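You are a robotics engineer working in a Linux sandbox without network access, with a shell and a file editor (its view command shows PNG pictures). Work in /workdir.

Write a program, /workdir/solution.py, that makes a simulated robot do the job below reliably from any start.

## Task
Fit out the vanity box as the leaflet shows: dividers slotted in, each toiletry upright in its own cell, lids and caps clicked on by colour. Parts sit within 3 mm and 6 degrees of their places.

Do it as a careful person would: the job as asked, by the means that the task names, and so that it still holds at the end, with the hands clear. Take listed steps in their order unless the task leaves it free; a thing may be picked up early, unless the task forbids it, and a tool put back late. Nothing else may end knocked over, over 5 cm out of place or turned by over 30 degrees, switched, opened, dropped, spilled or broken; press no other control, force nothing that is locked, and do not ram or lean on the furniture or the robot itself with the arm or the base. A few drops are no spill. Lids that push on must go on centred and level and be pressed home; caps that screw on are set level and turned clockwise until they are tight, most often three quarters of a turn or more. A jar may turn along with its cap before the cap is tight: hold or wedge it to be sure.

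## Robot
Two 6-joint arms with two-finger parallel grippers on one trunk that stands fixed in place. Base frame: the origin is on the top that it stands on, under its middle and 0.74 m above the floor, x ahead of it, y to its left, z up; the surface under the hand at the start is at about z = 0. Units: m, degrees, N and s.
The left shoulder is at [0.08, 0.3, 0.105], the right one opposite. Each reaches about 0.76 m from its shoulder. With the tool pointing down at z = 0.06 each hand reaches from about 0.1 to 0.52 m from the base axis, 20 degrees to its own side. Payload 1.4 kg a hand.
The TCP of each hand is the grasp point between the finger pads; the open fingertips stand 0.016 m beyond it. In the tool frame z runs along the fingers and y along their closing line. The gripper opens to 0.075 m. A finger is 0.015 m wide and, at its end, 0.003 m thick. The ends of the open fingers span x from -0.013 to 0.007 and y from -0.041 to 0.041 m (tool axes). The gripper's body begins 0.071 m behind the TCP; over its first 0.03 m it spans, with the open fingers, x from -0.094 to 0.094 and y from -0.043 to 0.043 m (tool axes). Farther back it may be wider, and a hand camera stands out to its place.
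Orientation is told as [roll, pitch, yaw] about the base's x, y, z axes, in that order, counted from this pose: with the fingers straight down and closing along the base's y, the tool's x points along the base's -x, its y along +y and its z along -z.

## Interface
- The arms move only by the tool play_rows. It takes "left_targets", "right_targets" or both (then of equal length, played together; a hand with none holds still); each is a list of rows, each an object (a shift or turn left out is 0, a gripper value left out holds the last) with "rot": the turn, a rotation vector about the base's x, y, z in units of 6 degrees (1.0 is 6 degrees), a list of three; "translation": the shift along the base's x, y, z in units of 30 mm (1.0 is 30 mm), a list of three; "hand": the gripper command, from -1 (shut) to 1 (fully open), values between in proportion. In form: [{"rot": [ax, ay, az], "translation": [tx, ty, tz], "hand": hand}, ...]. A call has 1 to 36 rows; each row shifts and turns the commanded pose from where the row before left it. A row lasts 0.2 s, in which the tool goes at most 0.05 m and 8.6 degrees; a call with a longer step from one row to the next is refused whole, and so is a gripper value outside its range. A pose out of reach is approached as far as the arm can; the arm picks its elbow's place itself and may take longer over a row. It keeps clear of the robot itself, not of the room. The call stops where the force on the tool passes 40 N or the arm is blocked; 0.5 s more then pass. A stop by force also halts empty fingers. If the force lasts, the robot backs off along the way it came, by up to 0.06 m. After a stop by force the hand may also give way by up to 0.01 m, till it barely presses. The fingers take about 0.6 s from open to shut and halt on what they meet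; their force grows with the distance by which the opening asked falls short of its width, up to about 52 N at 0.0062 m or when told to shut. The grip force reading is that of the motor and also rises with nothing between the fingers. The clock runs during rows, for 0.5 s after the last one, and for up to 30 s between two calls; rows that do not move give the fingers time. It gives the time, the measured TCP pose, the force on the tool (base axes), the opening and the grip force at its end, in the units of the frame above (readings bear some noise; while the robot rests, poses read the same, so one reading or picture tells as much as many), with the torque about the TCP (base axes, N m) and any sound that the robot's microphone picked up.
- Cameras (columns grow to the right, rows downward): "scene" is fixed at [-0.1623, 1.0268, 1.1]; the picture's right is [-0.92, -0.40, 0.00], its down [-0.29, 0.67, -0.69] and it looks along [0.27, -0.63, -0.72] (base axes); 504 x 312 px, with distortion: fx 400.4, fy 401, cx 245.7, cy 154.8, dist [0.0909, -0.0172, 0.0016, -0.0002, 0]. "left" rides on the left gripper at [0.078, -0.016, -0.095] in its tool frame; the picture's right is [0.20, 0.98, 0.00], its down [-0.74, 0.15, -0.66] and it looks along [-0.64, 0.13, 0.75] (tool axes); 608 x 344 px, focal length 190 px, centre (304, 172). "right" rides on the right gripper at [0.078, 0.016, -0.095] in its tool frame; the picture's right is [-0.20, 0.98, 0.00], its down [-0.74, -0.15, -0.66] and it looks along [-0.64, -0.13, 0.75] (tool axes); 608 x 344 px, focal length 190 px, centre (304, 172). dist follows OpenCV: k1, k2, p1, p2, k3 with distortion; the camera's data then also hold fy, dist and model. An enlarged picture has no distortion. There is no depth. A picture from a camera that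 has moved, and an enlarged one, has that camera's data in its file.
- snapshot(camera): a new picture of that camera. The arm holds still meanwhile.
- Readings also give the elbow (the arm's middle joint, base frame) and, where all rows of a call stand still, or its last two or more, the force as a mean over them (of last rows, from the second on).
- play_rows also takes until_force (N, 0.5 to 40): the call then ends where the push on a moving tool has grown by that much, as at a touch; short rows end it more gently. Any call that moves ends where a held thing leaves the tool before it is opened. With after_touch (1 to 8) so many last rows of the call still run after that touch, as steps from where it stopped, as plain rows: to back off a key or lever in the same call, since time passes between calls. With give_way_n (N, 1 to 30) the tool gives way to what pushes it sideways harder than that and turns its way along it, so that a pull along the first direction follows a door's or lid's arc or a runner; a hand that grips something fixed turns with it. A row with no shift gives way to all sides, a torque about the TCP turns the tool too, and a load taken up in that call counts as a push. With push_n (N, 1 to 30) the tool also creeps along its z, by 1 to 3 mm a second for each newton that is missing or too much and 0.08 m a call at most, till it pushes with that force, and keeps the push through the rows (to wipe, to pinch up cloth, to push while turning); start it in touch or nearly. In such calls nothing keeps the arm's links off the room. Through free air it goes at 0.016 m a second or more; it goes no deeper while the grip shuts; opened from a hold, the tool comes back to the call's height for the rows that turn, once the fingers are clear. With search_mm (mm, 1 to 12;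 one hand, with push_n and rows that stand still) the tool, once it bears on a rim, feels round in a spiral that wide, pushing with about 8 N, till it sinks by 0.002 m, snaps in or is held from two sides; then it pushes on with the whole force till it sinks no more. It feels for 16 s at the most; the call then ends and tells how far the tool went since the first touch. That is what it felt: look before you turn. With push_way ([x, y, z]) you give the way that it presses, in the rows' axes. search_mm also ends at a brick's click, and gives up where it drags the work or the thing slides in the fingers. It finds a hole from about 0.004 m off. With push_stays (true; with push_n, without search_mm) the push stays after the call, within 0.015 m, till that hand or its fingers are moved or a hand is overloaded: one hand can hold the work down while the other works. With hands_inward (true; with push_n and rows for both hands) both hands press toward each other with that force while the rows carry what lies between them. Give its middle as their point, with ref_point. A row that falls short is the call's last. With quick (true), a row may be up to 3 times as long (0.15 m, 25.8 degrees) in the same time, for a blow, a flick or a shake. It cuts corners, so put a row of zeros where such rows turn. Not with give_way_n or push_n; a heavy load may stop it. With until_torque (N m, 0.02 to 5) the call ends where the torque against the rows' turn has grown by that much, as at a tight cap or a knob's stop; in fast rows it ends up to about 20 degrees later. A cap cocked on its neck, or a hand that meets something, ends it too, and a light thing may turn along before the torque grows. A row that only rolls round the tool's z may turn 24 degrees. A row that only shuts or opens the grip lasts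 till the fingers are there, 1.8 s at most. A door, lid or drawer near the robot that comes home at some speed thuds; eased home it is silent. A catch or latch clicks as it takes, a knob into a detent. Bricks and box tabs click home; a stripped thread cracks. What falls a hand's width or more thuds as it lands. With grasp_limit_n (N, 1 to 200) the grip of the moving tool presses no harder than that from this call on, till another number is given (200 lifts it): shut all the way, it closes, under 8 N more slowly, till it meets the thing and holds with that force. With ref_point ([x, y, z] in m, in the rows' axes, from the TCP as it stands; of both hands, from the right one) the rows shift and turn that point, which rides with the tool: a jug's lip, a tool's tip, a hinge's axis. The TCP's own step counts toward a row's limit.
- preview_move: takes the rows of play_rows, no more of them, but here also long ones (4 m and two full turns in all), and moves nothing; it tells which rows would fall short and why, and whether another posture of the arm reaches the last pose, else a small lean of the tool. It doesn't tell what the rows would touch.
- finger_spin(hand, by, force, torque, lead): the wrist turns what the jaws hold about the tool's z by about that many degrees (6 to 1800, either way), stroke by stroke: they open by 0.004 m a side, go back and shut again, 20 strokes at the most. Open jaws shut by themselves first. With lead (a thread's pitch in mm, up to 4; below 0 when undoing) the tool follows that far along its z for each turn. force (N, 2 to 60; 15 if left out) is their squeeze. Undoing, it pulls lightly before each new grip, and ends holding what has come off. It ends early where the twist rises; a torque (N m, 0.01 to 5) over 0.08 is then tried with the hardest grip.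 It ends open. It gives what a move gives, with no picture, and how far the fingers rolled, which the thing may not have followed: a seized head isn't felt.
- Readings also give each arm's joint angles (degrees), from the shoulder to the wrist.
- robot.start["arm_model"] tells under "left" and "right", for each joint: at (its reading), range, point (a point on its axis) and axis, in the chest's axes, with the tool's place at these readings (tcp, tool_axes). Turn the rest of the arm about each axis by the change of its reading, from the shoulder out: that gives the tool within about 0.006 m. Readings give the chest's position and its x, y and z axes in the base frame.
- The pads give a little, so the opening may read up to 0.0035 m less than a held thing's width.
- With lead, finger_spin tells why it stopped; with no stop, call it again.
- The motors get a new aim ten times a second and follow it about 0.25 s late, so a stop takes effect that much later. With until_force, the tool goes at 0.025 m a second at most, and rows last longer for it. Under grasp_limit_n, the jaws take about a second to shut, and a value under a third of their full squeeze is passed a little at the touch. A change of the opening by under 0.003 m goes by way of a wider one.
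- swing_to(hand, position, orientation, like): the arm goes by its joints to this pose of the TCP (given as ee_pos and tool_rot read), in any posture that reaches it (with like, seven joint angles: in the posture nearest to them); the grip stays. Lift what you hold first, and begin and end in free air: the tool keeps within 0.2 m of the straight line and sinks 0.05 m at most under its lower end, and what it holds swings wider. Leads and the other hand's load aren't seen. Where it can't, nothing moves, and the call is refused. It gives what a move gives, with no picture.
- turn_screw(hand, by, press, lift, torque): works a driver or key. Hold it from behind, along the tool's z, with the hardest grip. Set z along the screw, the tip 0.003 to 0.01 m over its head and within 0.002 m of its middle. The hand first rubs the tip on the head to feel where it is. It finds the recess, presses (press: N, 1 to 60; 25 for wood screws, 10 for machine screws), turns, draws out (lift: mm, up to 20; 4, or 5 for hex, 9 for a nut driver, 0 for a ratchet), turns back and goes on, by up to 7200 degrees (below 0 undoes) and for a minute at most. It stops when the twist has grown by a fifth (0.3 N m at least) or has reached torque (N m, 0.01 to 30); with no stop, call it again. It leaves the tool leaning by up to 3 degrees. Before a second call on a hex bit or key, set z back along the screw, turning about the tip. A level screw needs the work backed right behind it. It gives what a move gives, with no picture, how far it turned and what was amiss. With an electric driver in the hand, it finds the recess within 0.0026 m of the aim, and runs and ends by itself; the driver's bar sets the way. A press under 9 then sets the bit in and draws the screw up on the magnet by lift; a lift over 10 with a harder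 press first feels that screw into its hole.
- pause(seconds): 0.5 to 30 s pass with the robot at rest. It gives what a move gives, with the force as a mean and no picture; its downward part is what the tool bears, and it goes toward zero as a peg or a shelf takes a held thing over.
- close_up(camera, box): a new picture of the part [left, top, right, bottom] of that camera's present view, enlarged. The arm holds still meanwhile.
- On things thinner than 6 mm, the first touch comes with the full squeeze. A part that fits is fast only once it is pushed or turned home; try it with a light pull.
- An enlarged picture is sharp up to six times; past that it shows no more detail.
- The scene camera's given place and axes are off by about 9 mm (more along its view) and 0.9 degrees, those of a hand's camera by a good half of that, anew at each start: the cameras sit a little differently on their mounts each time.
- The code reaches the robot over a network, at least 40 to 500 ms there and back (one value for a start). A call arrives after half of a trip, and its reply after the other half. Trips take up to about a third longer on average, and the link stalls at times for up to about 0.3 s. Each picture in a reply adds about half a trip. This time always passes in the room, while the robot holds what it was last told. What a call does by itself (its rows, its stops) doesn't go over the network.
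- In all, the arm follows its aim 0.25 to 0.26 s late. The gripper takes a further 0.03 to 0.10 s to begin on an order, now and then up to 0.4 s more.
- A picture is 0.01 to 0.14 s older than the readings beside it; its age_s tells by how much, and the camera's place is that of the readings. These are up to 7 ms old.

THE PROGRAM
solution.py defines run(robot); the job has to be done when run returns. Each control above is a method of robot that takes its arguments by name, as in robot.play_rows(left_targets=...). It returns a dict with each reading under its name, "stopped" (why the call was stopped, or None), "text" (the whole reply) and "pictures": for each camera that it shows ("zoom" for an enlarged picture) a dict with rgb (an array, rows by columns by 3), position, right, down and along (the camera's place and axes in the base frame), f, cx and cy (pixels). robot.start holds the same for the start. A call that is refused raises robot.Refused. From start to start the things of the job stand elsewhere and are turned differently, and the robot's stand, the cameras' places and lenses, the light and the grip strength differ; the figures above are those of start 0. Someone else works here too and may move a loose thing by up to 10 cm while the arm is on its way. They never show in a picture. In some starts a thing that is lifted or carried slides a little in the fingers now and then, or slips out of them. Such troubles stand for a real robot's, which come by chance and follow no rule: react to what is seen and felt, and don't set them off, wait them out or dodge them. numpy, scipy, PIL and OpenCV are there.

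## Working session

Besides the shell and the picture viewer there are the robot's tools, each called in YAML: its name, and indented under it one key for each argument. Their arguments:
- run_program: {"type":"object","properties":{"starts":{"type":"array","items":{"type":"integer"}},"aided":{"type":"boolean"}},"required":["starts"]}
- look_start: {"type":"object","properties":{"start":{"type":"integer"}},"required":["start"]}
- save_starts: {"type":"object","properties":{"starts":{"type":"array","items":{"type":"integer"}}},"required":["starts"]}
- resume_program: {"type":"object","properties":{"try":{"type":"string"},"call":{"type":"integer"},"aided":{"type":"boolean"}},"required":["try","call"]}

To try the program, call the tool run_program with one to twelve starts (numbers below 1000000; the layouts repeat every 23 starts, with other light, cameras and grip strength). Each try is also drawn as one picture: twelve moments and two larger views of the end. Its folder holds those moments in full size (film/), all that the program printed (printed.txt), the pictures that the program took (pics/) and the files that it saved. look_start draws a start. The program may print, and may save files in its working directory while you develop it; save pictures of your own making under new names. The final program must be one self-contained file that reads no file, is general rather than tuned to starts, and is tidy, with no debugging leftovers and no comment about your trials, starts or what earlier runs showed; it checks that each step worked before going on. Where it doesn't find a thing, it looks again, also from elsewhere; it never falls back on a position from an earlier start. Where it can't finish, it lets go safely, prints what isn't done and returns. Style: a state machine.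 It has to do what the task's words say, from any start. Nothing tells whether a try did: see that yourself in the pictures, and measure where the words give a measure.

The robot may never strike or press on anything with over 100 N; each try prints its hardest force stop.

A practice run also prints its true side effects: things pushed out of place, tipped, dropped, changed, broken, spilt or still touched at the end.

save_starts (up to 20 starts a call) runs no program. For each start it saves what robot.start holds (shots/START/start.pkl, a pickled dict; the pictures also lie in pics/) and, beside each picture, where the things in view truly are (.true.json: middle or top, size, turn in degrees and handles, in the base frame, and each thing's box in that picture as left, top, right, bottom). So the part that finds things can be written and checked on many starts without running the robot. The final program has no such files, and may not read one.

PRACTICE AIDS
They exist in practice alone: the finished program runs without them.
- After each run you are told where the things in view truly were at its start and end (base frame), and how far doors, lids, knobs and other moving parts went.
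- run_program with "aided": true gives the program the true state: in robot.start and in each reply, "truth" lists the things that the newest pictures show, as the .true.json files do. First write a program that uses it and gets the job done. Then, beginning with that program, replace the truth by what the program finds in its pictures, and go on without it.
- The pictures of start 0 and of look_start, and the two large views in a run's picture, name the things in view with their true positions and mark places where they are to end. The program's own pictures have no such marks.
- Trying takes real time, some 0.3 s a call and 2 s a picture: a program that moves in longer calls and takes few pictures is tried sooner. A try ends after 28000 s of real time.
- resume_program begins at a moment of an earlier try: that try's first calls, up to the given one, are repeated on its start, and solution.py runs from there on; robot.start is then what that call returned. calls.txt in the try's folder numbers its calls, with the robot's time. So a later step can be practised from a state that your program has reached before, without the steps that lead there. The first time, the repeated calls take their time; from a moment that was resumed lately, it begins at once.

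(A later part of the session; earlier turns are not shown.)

```bash
cd /workdir && ls && wc -l src/*.py && cat dev/p1.py && cat src/i_paths.py
```

```text
build.sh
dev
pics
res.sh
runs
shots
solution.py
src
src_023
src_024
start0
   116 src/a_geometry.py
    57 src/b_paints.py
   196 src/c_solids.py
   196 src/d_shapes.py
   236 src/e_view.py
    99 src/f_kinematics.py
   341 src/g_arm.py
   111 src/h_search.py
   212 src/i_paths.py
    91 src/j_calibration.py
   316 src/k_room.py
   153 src/l_grasps.py
   181 src/m_rig.py
   466 src/n_job.py
  2771 total
from data import *
import time
for n in map(int,sys.argv[1:]):
    D=load(f'/workdir/runs/{"014" if n in (0,1,2,3,4,5,6,7,8,10,11) else "015"}_start{n}');link=Link(Replay(D));arms=link.arms
    for a,e in zip(arms,D['notes'][-1]['errors']): a.errors=e
    R=room_of(n);b,P,M=true_things(n,R.box.T);R.box.T=b.T;R.unsure=False;t=time.time()
    for p,q in zip(R.parts[4:],P[4:]):
        if q.T is not None:
            p.T=q.T;z=p.corners[:,2].min();p.T=shifted(p.T,EZ*((0.008 if z>0.004 else 0)-z))
    out=[]
    for p in R.parts:
        nm=p.name.split();nm=nm[0][:4]+nm[-1][0];s=''
        if p.T is None: p.T=R.goal(p);continue
        for k in range(4):
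            leg=plan_leg(p,R,arms)
            if not leg: s+='FAIL';break
            lean=-np.arctan2(-(leg.grip[:3,2]@(np.cross(leg.grip[:3,1],EZ))),-leg.grip[2,2])/DEG
            berth=own_clearance(leg.arm,leg.arm.posture_for(np.array([leg.start,leg.end])@leg.grip),leg.width+2*PLAY).min()/MM
            s+=f'{leg.arm.side[0].upper()}{lean:.0f}'+(f'({leg.note[0]:.0f})' if k==0 else '')+(f'<b{berth:.0f}>' if berth<18 else '');p.T=leg.end
            if abs(p.T[2,2]+0.309)<.01: p.T=p.T@pose(R=rot(p.T[:3,:3].T@unit(np.cross(p.T[:3,2],EZ))*18*DEG));R.ground(p)
            if leg.final: break
        if k or not leg or leg.note[0]>9.5 or '<' in s: out.append(nm+':'+s)
        p.T=R.goal(p)
    print(n,f'{time.time()-t:.0f}s',' '.join(out),flush=True)
# ---------------------------------------------------------------- clearance, paths and places to look from

FAR = 0.05

# The robot keeps its arms out of these capsules (two ends and a radius): the mast, its foot, and each shoulder with its foot.
KEEP_OUT = [(np.array(a) * MM, np.array(b) * MM, radius * MM) for a, b, radius in
            [((23, 0, 50), (-187, 0, 500), 25), ((0, 0, 0), (0, 0, 36), 56)]
            + [((60, y, 90), (60, y, 98), 68) for y in (-300, 300)] + [((65, y - 78, 40), (65, y + 78, 40), 40) for y in (-300, 300)]]


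def segment_distance(points, a, b):
    along = np.clip(np.sum((points - a) * (b - a), -1) / np.sum((b - a) ** 2, -1), 0, 1)
    return norm(points - a - along[..., None] * (b - a))


def gaps(centres, radii, obstacles):
    """For sets of balls (sets, balls, 3): how far each set stays from the obstacles, up to FAR."""
    least = np.full(len(centres), FAR)
    flat, sizes = centres.reshape(-1, 3), np.tile(radii, len(centres))
    if not len(flat):
        return least
    low, high = flat.min(0) - radii.max() - FAR, flat.max(0) + radii.max() + FAR
    for thing in obstacles:
        corners = thing.corners
        bottom, top = corners.min(0), corners.max(0)
        if (bottom < high).all() and (top > low).all():
            near = np.flatnonzero(flat[:, 2] - sizes < top[2] + FAR / 2)
            near = near[(np.abs(flat[near] - (bottom + top) / 2) - sizes[near, None] < (top - bottom + FAR) / 2).all(1)]
            if len(near):
                np.minimum.at(least, near // len(radii), thing.distance(flat[near]) - sizes[near])
    return least


def clearance(arm, postures, obstacles, width, thinning=1):
    """How far the arm stays from the obstacles, the table and itself in each posture, up to FAR.

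    The links and the bulk of the hand count as larger than they are, the fingers do not.
    """
    centres, radii = hand_balls(arm.side, round(width / MM))
    keep = (radii > 0) | (np.arange(len(radii)) // 2 % thinning == 0)
    hand = apply(arm.hand_at(postures), centres[keep])
    links = apply(arm.base, link_balls(arm.side, postures))
    balls, sizes = np.concatenate([hand, links[:, 3:]], 1), np.r_[radii[keep], LINK_RADII[3:] + 4 * MM]
    return np.min([gaps(balls, sizes, obstacles), (balls[..., 2] - sizes).min(1), own_clearance(arm, postures, width)], 0)


def own_clearance(arm, postures, width):
    """How far the hand and forearm stay from where the robot, going by its motors, takes them to meet itself."""
    (centres, radii), motors = hand_balls(arm.side, round(width / MM)), arm.motors_for(postures)
    keep = (radii > 0) | (np.arange(len(radii)) % 13 < 2)
    hand, links = apply(forward(arm.side, motors), centres[keep]), link_balls(arm.side, motors)
    balls, sizes = np.concatenate([hand, links[:, 9:]], 1), np.r_[radii[keep], LINK_RADII[9:] - 7 * MM]
    least = np.minimum((segment_distance(hand, links[:, :1], links[:, 6:7]) - radii[keep]).min(1) - 0.05,
                       segment_distance(hand[:, -1], links[:, 7], links[:, 12]) - 0.045)
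    near = balls[..., 0].min(1) < 0.22
    for a, b, radius in KEEP_OUT:
        least[near] = np.minimum(least[near], (segment_distance(balls[near], a, b) - sizes).min(1) - radius)
    return least


def load_clearance(thing, poses, obstacles):
    """How far a thing stays from the obstacles and the table at each pose."""
    points = apply(poses, np.vstack([thing.shape.skin[0][:110], thing.shape.corners[::1 + len(thing.shape.corners) // 50]]))
    return np.minimum(gaps(points, np.zeros(points.shape[1]), obstacles), points[..., 2].min(1))


def room_for(arm, postures, obstacles, width):
    """The clearance of the arm and of what it holds."""
    least = clearance(arm, postures, obstacles, width, 3)
    if arm.held:
        least = np.minimum(least, load_clearance(arm.held, arm.hand_at(postures) @ arm.hold, obstacles))
    return least


def rise(arm, q, height, way=EZ):
    """Postures 10 mm apart that take the hand straight up from q, leaning it outward only as far as the arm needs that."""
    T, postures = arm.hand_at(q), [q]
    wrist = apply(T, -TCP_FROM_WRIST) - shoulder_axis(arm.side)
    axis, lean = unit(np.cross(wrist, EZ)), 0.0
    for up in np.arange(0.01, height + 1e-6, 0.01):
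        leans = lean + np.arange(0, 9, 1.0) * DEG
        options = arm.posture_for(pose(T[:3, 3] + up * way, np.array([rot(axis * a) for a in leans]) @ T[:3, :3]))
        good = np.flatnonzero(arm.room(options) > min(2 * DEG, arm.room(q)))
        if not len(good):
            break
        lean = leans[good[0]]
        postures.append(options[good[0]])
    return np.array(postures)


def between(a, b):
    count = int(np.abs(b - a).max() / (3 * DEG)) + 1
    return a + (b - a) * np.arange(1, count + 1)[:, None] / count


def plan_path(arm, goal, obstacles, width, rng, detour=False):
    """Postures and speeds that take the arm to the goal: up, across in the clear, and down; a detour is a random way."""
    def free(postures):
        return room_for(arm, postures, obstacles, width)

    def ways_up(q):
        postures = rise(arm, q, 0.18)
        room = free(postures)
        hemmed = np.flatnonzero(room < min(room[0] - 2 * MM, 6 * MM))
        top = hemmed[0] if len(hemmed) else len(postures)
        clear = np.flatnonzero(room[:top] >= min(WANTED_GAP, room[:top].max()))
        return [postures[:k + 1] for k in sorted({min(clear[0] + more, clear[-1]) for more in (0, 4, 9, 18)})]

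    def tucked(q):
        return np.r_[q[0], TUCKED[1:4], q[4:]]

    ups, downs = ways_up(arm.posture), ways_up(goal)
    tries = sorted(([up, [], down] for up in ups for down in downs), key=lambda way: len(way[0]) + len(way[2]))
    for up, down in ((ups[0], downs[0]), (ups[-1], downs[-1])):
        a, b = up[-1], down[-1]
        tries += [[up, vias, down] for vias in ([tucked((a + b) / 2)], [tucked(a), tucked(b)], [tucked(a)], [tucked(b)])]
    if detour:
        tries = []
    for k in range(80):
        up, down = ups[rng.integers(len(ups))], downs[rng.integers(len(downs))]
        ends = [up[-1], down[-1]] if k % 2 else [(up[-1] + down[-1]) / 2]
        vias = [q + (tucked(q) - q) * rng.uniform() + rng.normal(0, [0.2, 0.2, 0.3, 0.4, 0.3, 0.5]) for q in ends]
        if arm.room(np.array(vias)).min() > 3 * DEG:
            tries.append([up, vias, down])
    best = None
    for up, vias, down in tries:
        keys = [up[-1], *vias, down[-1]]
        across = np.vstack([up[-1:]] + [between(a, b) for a, b in zip(keys, keys[1:])])
        room = free(across)
        gone = np.r_[0, np.cumsum(norm(np.diff(arm.hand_at(across)[:, :3, 3], axis=0)))]
        wanted = np.minimum(WANTED_GAP, np.minimum(room[0] + 0.15 * gone, room[-1] + 0.15 * (gone[-1] - gone)) - MM)
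        lack = (wanted - room).max() + (arm.room(across).min() < min(0, arm.room(across[0])))
        if best is None or lack < best[0]:
            best = lack, up, across, down
        if lack <= 0:
            break
    lack, up, across, down = best
    if lack > 0.6 * WANTED_GAP:
        raise Trouble("no clear way")
    speeds = np.r_[[0.45] * (len(up) - 1), [1.0 if lack <= 0 else 0.5] * (len(across) - 1), [0.45] * (len(down) - 1)]
    return np.vstack([up[1:], across[1:], down[-2::-1] if len(down) > 1 else down[:0]]), speeds


WANTED_GAP = 22 * MM
TUCKED = np.array([0, -45, 120, 55, 90, 0]) * DEG
RESTS = np.array([(turn, -42, 112, 75, 90, 0) for turn in (0, -20, -40, -60)] + [(0, -45, 65, 70, 90, 0)]) * DEG


def viewpoint(arm, points, obstacles, hiders, rng, distance=0.25, elevation=55, unlike=(), facing=()):
    """A posture from which the hand's camera sees the points, and what is amiss with it as a cost.

    unlike lists postures to differ from, facing the directions from which the points are best seen.
    """
    count, target = 8000, points.mean(0)
    rising = np.clip(rng.normal(elevation, 14, count), 12, 88) * DEG
    bearing = rng.uniform(-np.pi, np.pi, count)
    away = distance * np.exp(rng.normal(0, 0.25, count))
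    sight = spin(2, bearing) @ spin(1, np.pi / 2 + rising) @ spin(2, rng.uniform(-np.pi, np.pi, count))
    R = sight @ spin(0, -rng.uniform(12, 32, count) * DEG) @ spin(1, rng.normal(0, 14, count) * DEG)
    cameras = pose(target - away[:, None] * sight[..., 2], R)
    postures = arm.posture_for(cameras @ inv(arm.mount))
    good = arm.room(postures) > 5 * DEG
    postures, cameras = postures[good], cameras[good]
    X = np.einsum("nkj,nji->nki", points - cameras[:, None, :3, 3], cameras[:, :3, :3])
    framed = (np.abs(project(X, arm.focal, 0)) < arm.size / 2 - 8).all(-1)
    cost = (3 * (1 - framed.mean(1)) + np.abs(np.log(away[good] / distance)) + np.abs(rising[good] / DEG - elevation) / 40
            + 0.12 * norm(postures - arm.posture))
    if len(unlike):
        cost -= np.minimum(cdist(postures, np.array(unlike)).min(1), 1.5)
    if len(facing):
        cost += 2 * (1 - (unit(cameras[:, :3, 3] - target) @ np.transpose(facing)).max(1))
    order = []
    for batch in np.array_split(np.argsort(cost), 1 + len(cost) // 80):
        if len(order) < 25:
            order += list(batch[room_for(arm, postures[batch], obstacles, arm.width) > WANTED_GAP])
    order = np.array(order[:30], int)
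    if not len(order):
        if distance > 0.9:
            raise Trouble("no place to look from")
        return viewpoint(arm, points, obstacles, hiders, rng, 1.25 * distance, max(25, elevation - 8), unlike, facing)
    for k in order:
        eye, hand = cameras[k, :3, 3], cameras[k] @ inv(arm.mount)
        depth = cast(hiders + hand_things(arm.side, hand, arm.width), eye, unit(points - eye))[1]
        cost[k] += 3 * np.mean(framed[k] & (depth < norm(points - eye) - 8 * MM))
    return postures[order[cost[order].argmin()]], cost[order].min()


def lookout(arm, cells, need, obstacles, hiders, rng):
    """The posture that shows the most of the cells that need to be seen, and how well it shows each."""
    def quality(cameras):
        X = np.einsum("nkj,nji->nki", cells - cameras[:, None, :3, 3], cameras[:, :3, :3])
        uv, distance = project(X, arm.focal, arm.centre), norm(X)
        framed = ((uv > 10) & (uv < arm.size - 10)).all(-1)
        u, v = (np.clip(uv, 0, arm.size - 1) // 8).astype(int).transpose(2, 0, 1)
        return framed * open_sight[v, u] * np.minimum(1, 0.4 / distance) ** 2 * np.minimum(1, 1.3 * cameras[:, 2:3, 3] / distance)

    uv = np.stack(np.meshgrid(*(np.arange(4, n + 8, 8) for n in arm.size)), -1)
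    rays = unit(np.dstack([(uv - arm.centre) / arm.focal, np.ones(uv.shape[:2])])) @ arm.mount[:3, :3].T
    hidden = cast(hand_things(arm.side, np.eye(4), arm.width), arm.mount[:3, 3], rays.reshape(-1, 3))[0] >= 0
    open_sight = 1 - cv2.dilate(np.uint8(hidden).reshape(uv.shape[:2]), np.ones((3, 3)))
    postures = rng.uniform([-100, -60, 30, 130, 45, -110], [100, 40, 150, 235, 135, 110], (3000, 6)) * DEG
    postures[:, 3] -= postures[:, 1] + postures[:, 2]
    postures = postures[arm.room(postures) > 5 * DEG]
    postures = postures[room_for(arm, postures, obstacles, arm.width) > WANTED_GAP][:700]
    cameras = arm.hand_at(postures) @ arm.mount
    shown, effort = quality(cameras), 1 + 0.06 * norm(postures - arm.posture)
    best = np.argsort(-shown @ need / effort)[:40]
    for k in best:
        to = cells - cameras[k, :3, 3]
        shown[k] *= cast(hiders + [arm.limbs(postures[k])], cameras[k, :3, 3], unit(to))[1] > norm(to)
    k = best[(shown[best] @ need / effort[best]).argmax()]
    return postures[k], shown[k]
```

```bash
cd /workdir && cat src/k_room.py src/l_grasps.py
```

```text
# ---------------------------------------------------------------- what is known to be where

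def table_top(low, high):
    return Thing("table", Blocks([cuboid(*np.c_[low, high] / MM, (-20, -2), "table")]), np.eye(4))


def nearest_turn(part, T, like):
    """The pose T, turned about the part's own axis in a way that changes nothing, to come closest to another pose."""
    R = T[:3, :3].T @ like[:3, :3]
    angle = np.arctan2(R[1, 0] - R[0, 1], R[0, 0] + R[1, 1])
    return T @ flat_pose(0, 0, angle if part.round else np.pi * np.round(angle / np.pi))


LOOSE, FLAT = firmness(8, 10), firmness((8, 8, 1.5), (0.4, 0.4, 10))
STANDING, REGISTERED = firmness((3, 3, 0.4), (0.4, 0.4, 3)), firmness(0.35, 0.05)


class Room:
    """The things on the table as last seen, and the walls behind it and to its right."""

    def __init__(self, rng):
        self.rng = rng
        self.box = Thing("vanity box", box_shape(), paint="felt")
        self.leaflet = Thing("leaflet", leaflet_shape(), paint="paper")
        self.boards = [Thing("board", board_shape(rails), paint="board") for rails in (True, False)]
        self.parts = leaflet_parts()
        self.stands = [post(0, 0, 54, 48), post(0, 0, 36, 110), post(0, 0, 24, 700).at(pose(0.1 * EZ, spin(1, -25 * DEG)))]
        for s in SIDES.values():
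            self.stands += [post(0.06, 0.3 * s, 42, 100), slab("stand", (22, 98), (300 * s - 102, 300 * s + 102), (0, 12))]
        self.any_leaflet = slab("leaflet", (470, 900), (-900, 900), (0, 900))
        self.any_part, self.unsure = slab("part", (-100, 800), (-900, 900), (-900, 120)), True
        self.box_lost = False
        self.bound(0.66, -0.40)
        self.top = table_top((-0.2, -1.1), (1.0, 1.1))

    def things(self, *without):
        """All that is found on the table."""
        found = [thing for thing in [self.box, self.leaflet] + self.boards + self.parts if thing.T is not None]
        return self.stands + [thing for thing in found if thing not in without]

    def obstacles(self, *without):
        """The things, the walls, and the spaces in which something not yet found may stand."""
        unknown = [self.any_leaflet] * (self.leaflet.T is None) + [self.any_part] * self.unsure
        return self.things(*without) + self.walls + unknown

    def lift_for(self, part, T):
        """How far a part has to go straight up from a pose to be clear of the box or of its host."""
        if part.kind == "cover":
            return 18 * MM
        return (RIM - FLOOR + (12 if part.kind == "divider" else 6)) * MM if self.in_box(T[:3, 3]) else 15 * MM

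    def over(self, thing, point):
        return (np.abs(apply(inv(thing.T), point)[:2]) < thing.shape.bounds[1][:2]).all()

    def in_box(self, point):
        return self.over(self.box, point)

    def move_box(self, T, *without):
        """Puts the box, and what is in it, at a new pose."""
        move = T @ inv(self.box.T)
        for part in self.parts:
            if part.T is not None and part not in without and self.in_box(part.centre):
                part.T = move @ part.T
        self.box.T = T

    def ground(self, part):
        """Lowers or lifts a part outside the box onto the table or board that it must be resting on."""
        foot = part.corners[part.corners[:, 2].argmin()]
        edge = min(np.max(np.abs(apply(inv(board.T), foot)[:2]) - board.shape.bounds[1][:2]) for board in self.boards)
        levels = np.array([0.0] * int(edge > -8 * MM) + [BOARD_TOP * MM] * int(edge < 8 * MM))
        step = levels[np.abs(levels - foot[2]).argmin()] - foot[2]
        if step > -12 * MM and not self.in_box(part.centre):
            part.T = shifted(part.T, step * EZ)

    def goal(self, part):
        return (part.host or self.box).T @ part.home

    def bound(self, back, right):
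        """Sets where the walls begin."""
        self.back, self.right = back, right
        self.top = table_top(*self.table)
        self.walls = [slab("wall", (back / MM + 5, 1500), (-1500, 1500), (0, 1200)),
                      slab("wall", (-900, 1500), (-1500, right / MM - 5), (0, 1200)),
                      slab("next table", (-200, 900), (right / MM + 1210, 1800), (0, 120))]

    @property
    def table(self):
        """Two opposite corners of the table."""
        return np.array([-0.04, self.right]), np.array([self.back, self.right + 1.2])

    def evidence(self, shots, *without):
        return [Evidence(shot, self.things(*without) + [self.top]) for shot in shots]

    def best_of(self, evidence, thing, place, count):
        """The views that show most of a place."""
        points = np.r_[place[:2], 0.4 * thing.shape.bounds[1][2] + 0.01] + 0.5 * thing.reach * np.r_[np.eye(3)[:2], -np.eye(3)[:2], [[0, 0, 0]]]
        merit = np.array([each.votes(points, thing.cues)[1].mean() * each.view.f / norm(points[-1] - each.view.eye) for each in evidence])
        return [evidence[k] for k in np.argsort(-merit)[:count] if merit[k] > 0]

    def refine(self, thing, shots, firm, stages=((0, 5), (0, 3), (0, 2))):
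        """Fits a thing's edges in several views."""
        free = {thing: firm, **{shot: firmness(1, 0.25) for shot in shots[1:]}}
        cameras = [shot.T for shot in shots]
        fit = Fit(shots, self.things(thing) + [thing], free, (), stages)
        for shot, T in zip(shots, cameras):
            shot.T = T
        return fit

    def has_room(self, thing, *without):
        """Whether a thing's middle is over the table and not within another thing."""
        low, high = self.table
        others = [other.distance(thing.centre[None])[0] for other in self.things(*self.boards, *without)]
        return (low < thing.centre[:2]).all() and (thing.centre[:2] < high).all() and min(others) > 0.3 * np.ptp(thing.shape.bounds, axis=0).min()

    def candidates(self, evidence, thing, places, ground=(0.0, 0.0), turn=np.pi):
        """Poses near the places, each with its merit, best first."""
        found = []
        for place in places:
            best = self.best_of(evidence, thing, place, 8)
            for rest in thing.rests if best else ():
                merit, T = search(best, thing, place, rest, self.rng, ground, turn)
                if self.has_room(thing.at(T), thing):
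                    found.append((merit - 0.03 * (rest != UPRIGHT), T, best))
        return sorted(found, key=lambda each: -each[0])

    def find_box(self, shot, *without):
        """Seeks the box, with what is in it, round where it was; tells whether it shows."""
        within = [part for part in self.parts if part.T is not None and part not in without and self.in_box(part.centre)]
        marks = [self.box] + [part for part in within if part.kind == "divider" and part.placed]
        camera, found = shot.T, [(0.45, None)]
        moves = [flat_pose(*xy, yaw * DEG) for xy in itertools.product(np.arange(-0.1, 0.101, 0.008), repeat=2) for yaw in range(-30, 31, 6)]
        poses = self.box.T @ np.array(moves)
        evidence = self.evidence([shot], self.box, *within)
        merit = np.concatenate([weigh(evidence, self.box, batch) for batch in np.array_split(poses, 20)])
        for T in [self.box.T, *poses[np.argsort(-merit)[:24:3]]]:
            shot.T = self.box.T @ inv(T) @ camera
            fit = Fit([shot], marks + within[len(marks) - 1:], {shot: firmness(15, 3)}, marks, ((1, 7), (1, 4), (0, 5), (0, 2.5)))
            found.append((fit.share[self.box] * (fit.length[self.box] > 200), camera @ inv(shot.T) @ self.box.T))
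        shot.T, T = camera, max(found, key=lambda each: each[0])[1]
        if T is not None:
            self.move_box(flat_pose(*T[:2, 3], heading(T[:, 0])), *without)
            self.box_lost = False
        return T is not None

    def find_front(self, shots):
        """Turns the box so that the wall with the yellow plate is its front; tells whether the views leave no doubt."""
        wall = np.array([(x, -95.5, z) for x in range(-48, 49, 3) for z in (20, 23, 27, 30)]) * MM
        plate, beside = np.abs(wall[:, 0]) < 26 * MM, np.abs(wall[:, 0]) > 35 * MM
        poses, weights = [self.box.T @ flat_pose(0, 0, yaw) for yaw in (0, np.pi)], np.zeros(2)
        for shot, (k, T) in itertools.product(shots, enumerate(poses)):
            points = apply(T, wall)
            to, uv = points - shot.eye, shot.project(points)
            seen = shot.inside(uv) & (cast(shot.hiders + self.things(), shot.eye, unit(to))[1] > norm(to) - 3 * MM)
            if min(seen[plate].mean(), seen[beside].mean()) > 0.3:
                yellow = sample(shot.soft, uv[:, None])[:, 0] / shot.white @ [0, 1, -0.7] + 0.02
                contrast = np.median(yellow[plate & seen]) / max(np.median(yellow[beside & seen]), 0.02)
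                size = np.clip(np.mean(unit(to) @ T[:3, 1] * shot.f / norm(to)) / 200, 0, 1) ** 2
                weights[k] += size * np.clip((contrast - 1.45) / 0.4, -1, 1)
        self.box.T = poses[weights.argmax()]
        self.box.note = weights  # dev
        return np.ptp(weights) > 1.2

    def find_walls(self, shots):
        """The walls begin where a dark skirting runs along the table."""
        xs, ys = np.arange(0, 0.9, 0.005), self.box.T[1, 3] - np.arange(-0.55, 0.85, 0.005)
        votes, seen = tally(self.evidence(shots), ["skirting"], xs, ys, [0.0])[..., 0]
        beside = np.abs(np.abs(ys - self.box.T[1, 3]) - 0.42) < 0.1
        back = np.flatnonzero((votes[:, beside].sum(1) > 0.35 * seen[:, beside].sum(1) + 5) & (xs > 0.55))
        right = np.flatnonzero((votes[20:120].sum(0) > 0.4 * seen[20:120].sum(0) + 5) & (ys < min(-0.37, self.box.T[1, 3] - 0.5)))
        self.bound(xs[back[0]] if len(back) else self.back, ys[right[0]] if len(right) else self.right)

    def fit_fixture(self, thing, evidence, poses, least):
        """Gives a thing that stands flat the one of the poses at which its edges fit best, if they fit well enough."""
        found = [(least, None)]
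        for thing.T in poses:
            shots = [each.view for each in self.best_of(evidence, thing, thing.centre, 6)]
            fit = self.refine(thing, shots, firmness((25, 25, 0.1), (0.01, 0.01, 5)), ((2, 6), (2, 4), (1, 4), (0, 4), (0, 2.5)))
            found.append((fit.share[thing], thing.T))
        thing.T = max(found, key=lambda each: each[0])[1]

    def find_leaflet(self, shots):
        """Its foot is a line with paper right behind it and none before it."""
        evidence = self.evidence(shots, self.leaflet)
        xs, ys = np.arange(0.36, self.back, 0.005), self.box.T[1, 3] + np.arange(-0.5, 0.5, 0.005)
        votes, seen = tally(evidence, ["paper"], xs, ys, [7 * MM])[..., 0]
        pattern = np.full((11, 95), -1.0)
        pattern[5:, 5:-5] = 1
        score = cv2.filter2D(votes / (seen + 1), -1, pattern, borderType=cv2.BORDER_CONSTANT)
        i, j = np.unravel_index(score.argmax(), score.shape)
        self.fit_fixture(self.leaflet, evidence, [flat_pose(xs[i], ys[j] + aside) for aside in (0, -0.03, 0.03)], 0.6)

    def find_boards(self, shots):
        """The rack is to the left of the box, the plain board to its right."""
        evidence, (low, high), y = self.evidence(shots, *self.boards), self.table, self.box.T[1, 3]
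        for board, area in zip(self.boards, (((low[0], y), high), (low, (high[0], y)))):
            places = likely_places(evidence, board, *area, 1)
            self.fit_fixture(board, evidence, [T for _, T, _ in self.candidates(evidence, board, places * 2, turn=0.05)], 0.4)

    def find_dividers(self, shots):
        """The dividers begin in the slots of the rack."""
        evidence, rack = self.evidence(shots), self.boards[0]
        for part, x in zip(self.parts, RACK_SLOTS):
            part.T = rack.T @ flat_pose(x * MM, 0, np.pi / 2, BOARD_TOP * MM)
        for part in self.parts[:len(RACK_SLOTS)]:
            views = [each.view for each in self.best_of(evidence, part, part.centre, 6)]
            self.refine(part, views, firmness((2, 2, 1), (1, 1, 0.5)), ((0, 3), (0, 2)))

    def find_part(self, part, shots, low, high, level=BOARD_TOP):
        """Seeks a part within an area, up to some level in mm, by its paints; its edges decide among the best poses."""
        evidence = self.evidence(shots, part)
        tried = [(0.6, None)]
        for place in likely_places(evidence, part, low, high, 4):
            found = self.candidates(evidence, part, [place], (0.0, level * MM))
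            for merit, part.T, best in found[:3]:
                if merit > max(found[0][0] - 0.25, tried[0][0] - 0.9):
                    fit = self.refine(part, [each.view for each in best[:5]], firmness((6, 6, 4), 15))
                    edges = fit.share[part] * min(1, fit.length[part] / (20000 * part.reach)) ** 0.5
                    misses = sum(norm(part.centre - point) < 0.03 for point in part.missed_at)
                    tried.append((weigh(best, part, part.T[None])[0] + edges - 0.15 * misses, part.T))
                    tried.sort(key=lambda each: -each[0])
        say("found", part.name, np.round([each[0] for each in tried[:5]], 2))  # dev
        part.T = tried[0][1]
        if part.T is not None:
            self.ground(part)
            part.top_known = part.lettering is None

    def laid_flat(self, part, T):
        """The pose nearest to T at which a part rests flat on what is under its middle."""
        up, centre = T[2, :3], apply(T, part.middle)
        if part.round:
            face = np.sign(up[2]) * EZ if abs(up[2]) > 0.7 else unit(up * [1, 1, 0])
        else:
            face = np.sign(up) * (np.abs(up) == np.abs(up).max())
        on_board = any(self.over(board, centre) for board in self.boards)
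        level = FLOOR if self.in_box(centre) else BOARD_TOP * on_board
        return grounded(part, centre[None], (rot(turn_between(T[:3, :3] @ face, EZ)) @ T[:3, :3])[None], [level * MM])[0]

    def recognise(self, part, shot):
        """The pose at which a close view shows a part near where it was last seen, or None. A flat rest is preferred."""
        def trial(T, error, firm, bonus=0.0):
            thing = part.at(T)
            fit = Fit([shot], self.things(part) + [thing], {thing: firm}, (), stages_for(shot, thing, error))
            return fit.share[thing] + bonus, fit.length[thing], weigh(evidence, part, thing.T[None])[0], thing.T

        evidence, foot = self.evidence([shot], part), part.corners[:, 2].min()
        if part.kind == "divider" and self.stands_upright(part):
            tried = [trial(part.T, 8, firmness((4, 4, 2), (0.7, 0.7, 1.5)))]
        else:
            found = self.candidates(evidence, part, [part.centre[:2]], (foot - 8 * MM, foot + 5 * MM))
            tried = [trial(part.T, 8, LOOSE)] + [trial(T, 3, LOOSE) for merit, T, _ in found if merit > found[0][0] - 0.25]
            tried += [trial(self.laid_flat(part, T), 6, FLAT, 0.05) for T in [part.T] + [each[3] for each in tried[1:]]]
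        longest = max(length for _, length, _, _ in tried) + 1
        share, _, merit, T = max(tried, key=lambda each: (each[0] - 0.3) * each[1] / longest + 0.5 * each[2])
        say("recognise", [f"{s:.2f}/{n:.0f}/{m:.2f}/t{angle_between(T[:3, 2], EZ) / DEG:.0f}" for s, n, m, T in tried])  # dev
        if share < 0.38 or share + merit < 0.4:
            return None
        return T if part.lettering is None else self.right_way_up(part, T, shot)

    def right_way_up(self, part, T, shot):
        """T or its reverse, whichever puts the part's lettering where the view shows print; else the one it had before."""
        poses, inks = [T, part.reversed(T)], []
        points = np.array([apply(each, part.lettering) for each in poses])
        to, uv = points - shot.eye, shot.project(points)
        depth = cast(shot.hiders + self.things(part) + [part.at(T)], shot.eye, unit(to).reshape(-1, 3))[1].reshape(to.shape[:3])
        shown = (shot.inside(uv, 2) & (depth > norm(to) - 1.5 * MM) & (norm(np.diff(uv, axis=2)).min(2, keepdims=True) > 0.6)).all(2)
        for columns, seen in zip(uv, shown):
            if seen.sum() >= 5:
                colour = np.log(sample(shot.soft, columns[seen]) + 10)
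                inks.append(np.abs(np.diff(colour, 2, axis=1)).mean())
        say("ink", np.round(inks, 4), shown.sum(1))  # dev
        if len(inks) == 2 and max(inks) > max(3 * min(inks), 0.04):
            part.top_known = True
            return poses[np.argmax(inks)]
        along = T[:3, 2] @ part.T[:3, 2]
        part.top_known &= abs(along) > 0.7
        return poses[int(along < 0 and (part.top_known or not part.round))]

    def stands_upright(self, part):
        return part.T[2, 2] > np.cos(12 * DEG)

    def register(self, shot, *without):
        """Fits a camera's pose to the box and the dividers in it; tells whether that worked."""
        camera, marks = shot.T, [self.box] + [part for part in self.parts if part.kind == "divider" and part.placed]
        fit = Fit([shot], self.things(*without), {shot: firmness(8, 1.5)}, marks, stages_for(shot, self.box, 8))
        length = sum(fit.length.values())
        share = sum(fit.share[mark] * fit.length[mark] for mark in marks) / (length + 1)
        say("register", f"{share:.2f}/{length:.0f}", (twist_to(camera, shot.T) * U6).round(1))  # dev
        if share < 0.38 or length < 200:
            shot.T = camera
            return False
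        return True

    def inspect(self, part, shots):
        """Finds a part near its place in the box; tells whether it shows there."""
        before, part.T = part.T, nearest_turn(part, self.goal(part), part.T)
        if part.kind == "divider":
            free = {part: firmness((0.7, 0.7, 4), (0.7, 2, 0.3), part.T)}
        elif part.kind == "cover":
            free = {part: firmness((2, 2, 3), 3), part.host: STANDING}
        else:
            free = {part: STANDING}
        fit = Fit(shots, self.things(), {**free, **dict.fromkeys(shots, REGISTERED)}, (), stages_for(shots[0], part, 4))
        say("inspect", [f"{fit.share[p]:.2f}/{fit.length[p]:.0f}" for p in fit.share])  # dev
        if fit.share[part] < 0.35:
            part.T = before
        return part.T is not before

    def is_home(self, part, shift, turn=4.5 * DEG):
        goal = nearest_turn(part, self.goal(part), part.T)
        ends = np.array([-EX, EX]) * part.size[0] / 2 if part.kind == "divider" else np.zeros((1, 3))
        off = (apply(part.T, ends) - apply(goal, ends)) * (1 if part.kind in ("divider", "cover") else [1, 1, 0])
        return norm(off).max() < shift and norm(twist_to(goal, part.T)[3:]) < turn




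# ---------------------------------------------------------------- grips, and routes from grip to grip

PAD = 11 * MM       # the middle of the contact lies this far beyond the TCP
PLAY = 2.5 * MM     # the least that each finger stands off a part before and after a grip
LEANS = (0, 8, 16, 25, 35, 45, 55, 70, 90, 110, 125, 135, 145, 160)


@lru_cache(maxsize=None)
def grips_of(part):
    """The ways to hold a part: the hand's poses in the part's frame, the widths, and what each way costs."""
    low, high = part.band
    heights = [h for h in high - np.array((2.5, 4, 5.5, 7, 10, 13) if part.kind == "cover" else (4, 8, 13, 20, 30)) if h > low + 3]
    sides, offsets = (0, 90) if part.kind == "carton" else (0,), (0, 14, 45, 58, 70) if part.kind == "divider" else (0,)
    line = np.arange(low, high)[:, None] * MM * EZ
    balls, radii = hand_balls("left", 0)
    grips = []
    for side, lean, x, h in itertools.product(sides, np.unique([LEANS, np.negative(LEANS)]), np.unique([offsets, np.negative(offsets)]), heights):
        R = spin(2, side * DEG) @ spin(1, -lean * DEG) @ DOWN
        grip = pose(np.array([x, 0, h]) * MM - PAD * R[:, 2], R)
        across, _, along = apply(inv(grip), line + x * MM * EX).T / MM
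        contact = np.sum((np.abs(along - 2) < 14) & (across < 7) & (across > -17 + 0.8 * along))
        tips = apply(grip, FINGERTIP)[:, 2].min()
        if part.kind == "cover" and abs(lean) < 60 and tips < 0.8 * MM:
            continue
        if contact >= 6 and (part.shape.distance(apply(grip, balls[radii > 0])) - radii[radii > 0]).min() > 5 * MM:
            grips.append((grip, np.abs(R[:, 1]) @ part.size, 14 / contact + abs(x) / 30 + (min(abs(lean), 60) / 40) ** 2))
    return tuple(map(np.array, zip(*grips)))


def turns_of(part):
    """The turns about its own axis that leave a part the same."""
    return pose(R=spin(2, np.arange(0, 360, 12 if part.round else 180) * DEG))


def way_out(hand):
    """Upward, but within the plane of the fingers."""
    return unit(EZ - hand[..., :3, 1] * hand[..., 2:3, 1])


def hand_gap(arm, hands, width, obstacles):
    """How far the hand stays from the obstacles at its poses and on the way out from them."""
    centres, radii = hand_balls(arm.side, round(width / MM))
    return np.min([gaps(apply(shifted(hands, up * way_out(hands)), centres), radii, obstacles) for up in (0, 0.02, 0.045)], 0)


class Stop:
    """A pose of a part at which a hand may take it or leave it, and what that costs each arm with each grip."""

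    def __init__(self, part, T, room, arms, grips):
        self.poses, lift = T @ turns_of(part), room.lift_for(part, T)
        self.costs = np.full((len(arms), len(grips[0]), len(self.poses)), np.inf)
        hands = self.poses @ grips[0][:, None]
        ground = [] if part.kind == "cover" and abs(T[2, 2]) > 0.5 else room.boards
        things = room.obstacles(part, part.host, *room.boards)
        wanted = (hands[..., 2, 2] < -0.42) & (np.abs(hands[..., 2, 1]) < 0.45)
        for (a, arm), width in itertools.product(enumerate(arms), np.unique(grips[1])):
            g, t = np.nonzero(wanted & (grips[1] == width)[:, None])
            ends = shifted(hands[g, t], np.array([-3 * MM, lift])[:, None, None] * way_out(hands[g, t]))
            spare = arm.room(arm.posture_for(ends)).min(0)
            g, t, spare = (x[spare > 1.5 * DEG] for x in (g, t, spare))
            if len(g):
                postures, opening = arm.posture_for(hands[g, t]), width + 2 * PLAY
                others = things + arms[1 - a].body(RESTS[-1], opening, 15 * MM)
                below, berth = clearance(arm, postures, ground, opening), own_clearance(arm, postures, opening + 2 * PLAY)
                links = gaps(apply(arm.base, link_balls(arm.side, postures))[:, 3:], LINK_RADII[3:] + 8 * MM, others)
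                beside = np.minimum(hand_gap(arm, hands[g, t], opening, others), links)
                cost = (grips[2][g] + 4 * DEG / spare + 2 * np.maximum(0, 1 - postures[:, 2] / (70 * DEG))
                        + 4 * hands[g, t, 2, 1] ** 2 + 0.5 * (1 + hands[g, t, 2, 2]) + 8 * np.maximum(0, 1 - berth / (25 * MM)) ** 2
                        + 1.2 * MM / np.maximum(below, 1e-6) + 2.5 * MM / np.maximum(beside, 1e-6))
                for off in (twist_to(hands[g, t], tried) for who, tried in part.shunned if who is arm):
                    cost += np.exp(-(norm(off[:, :3]) / 0.04) ** 2) * (1 + 3 * np.exp(-(norm(off[:, 3:]) / (30 * DEG)) ** 2))
                self.costs[a, g, t] = np.where((below > 0.9 * MM) & (beside > 0.8 * MM), cost, np.inf)
        self.cost = self.costs.min(2)


class Leg:
    """One carry of a part: which arm, which grip, and the part's poses at both ends."""

    def __init__(self, arms, grips, start, end, final):
        a, g = np.unravel_index((start.cost + end.cost).argmin(), start.cost.shape)
        self.arm, self.final, self.grip, self.width = arms[a], final, grips[0][g], grips[1][g]
        self.start, self.end = (stop.poses[stop.costs[a, g].argmin()] for stop in (start, end))


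def free_places(part, room, arms):
    """Roomy places on the table or a board: some within easy reach of each arm, some of both."""
    (x0, y0), (x1, y1) = room.table
    points = np.array([(x, y, 0.0) for x in np.arange(x0 + 0.05, x1 - 0.05, 0.015) for y in np.arange(y0 + 0.06, y1 - 0.06, 0.015)])
    space = np.min([thing.distance(points + 0.011 * EZ) for thing in room.obstacles(part, *room.boards)], 0)
    for board in room.boards:
        edge = np.max(np.abs(apply(inv(board.T), points)[:, :2]) - board.shape.bounds[1][:2], 1)
        points[edge < 0, 2] = BOARD_TOP * MM
        space = np.minimum(space, np.abs(edge) + 0.012)
    space = np.minimum(space, room.boards[0].distance(points + 0.011 * EZ))
    ease = np.array([-np.abs(norm(points - shoulder_axis(arm.side)) - 0.38) for arm in arms])
    places = []
    for merit in (*ease, ease.min(0)):
        merit = np.where(space > 0.6 * part.reach + 0.016, np.minimum(space, 0.085) + 0.35 * merit, -np.inf)
        for _ in range(3):
            best = points[merit.argmax()]
            if merit.max() > -np.inf and all(norm(best - place) > 0.04 for place in places):
                places.append(best)
            merit[norm(points - best) < 0.09] = -np.inf
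    return places


def plan_leg(part, room, arms, direct=True):
    """The first carry of the cheapest route to a part's place, with up to two stops on the table for a new grip.

    If an arm holds the part already, the route begins with that grip. There is no carry if there is no route.
    """
    def link(a, b):
        return (a.cost + b.cost).min() + LEG_COST

    def stop_on(place, R, above=0.0):
        return Stop(part, grounded(part, place[None], R[None], place[2:] + above)[0], room, arms, grips)

    grips, holder = grips_of(part), next((arm for arm in arms if arm.held), None)
    if holder:
        grips = [np.concatenate([each, [extra]]) for each, extra in zip(grips, (inv(holder.hold), holder.width + 2 * MM, 0))]
    start, end = (Stop(part, T, room, arms, grips) for T in (part.T, room.goal(part)))
    if holder:
        start.cost = np.full_like(start.cost, np.inf)
        start.cost[arms.index(holder), -1] = 0
    routes, least = [(link(start, end) if direct else np.inf, end)], start.cost.min() + end.cost.min() + 2 * LEG_COST
    if routes[0][0] > least + 3 and part.kind != "divider":
        upright = [spin(2, yaw * DEG) for yaw in ((0,) if part.round else (0, 45, 90, 135))]
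        lying = [spin(2, yaw * DEG) @ spin(0, np.pi / 2) for yaw in range(0, 360, 45)]
        topples = part.kind == "cover" and part.T[2, 2] < -0.5 and part.size[2] > 0.6 * part.size[0]
        places, stops, others = free_places(part, room, arms), [], room.obstacles(part, *room.boards)
        for rests in (upright, lying):
            for R, place in itertools.product(rests, places):
                corners = apply(grounded(part, place[None], R[None], place[2:]), part.shape.corners)
                if gaps(corners, np.zeros(corners.shape[1]), others)[0] > 8 * MM:
                    rest = stop_on(place, R)
                    stops.append((stop_on(place, R @ spin(0, 18 * DEG), MM) if topples and rests is lying else rest, rest))
            onward = [link(rest, end) for _, rest in stops]
            for (drop, rest), ahead in zip(stops, onward):
                ahead = min(ahead, *(link(rest, again) + more for (again, _), more in zip(stops, onward)))
                routes.append((link(start, drop) + (min(ahead, 30) if holder else ahead), drop))
            if min(cost for cost, _ in routes) < least + 9:
                break
    cost, first = min(routes, key=lambda route: route[0])
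    if cost == np.inf:
        return None
    leg = Leg(arms, grips, start, first, first is end)
    leg.note = cost, start.cost.min(), end.cost.min()  # dev
    return leg


LEG_COST = 2.0
```

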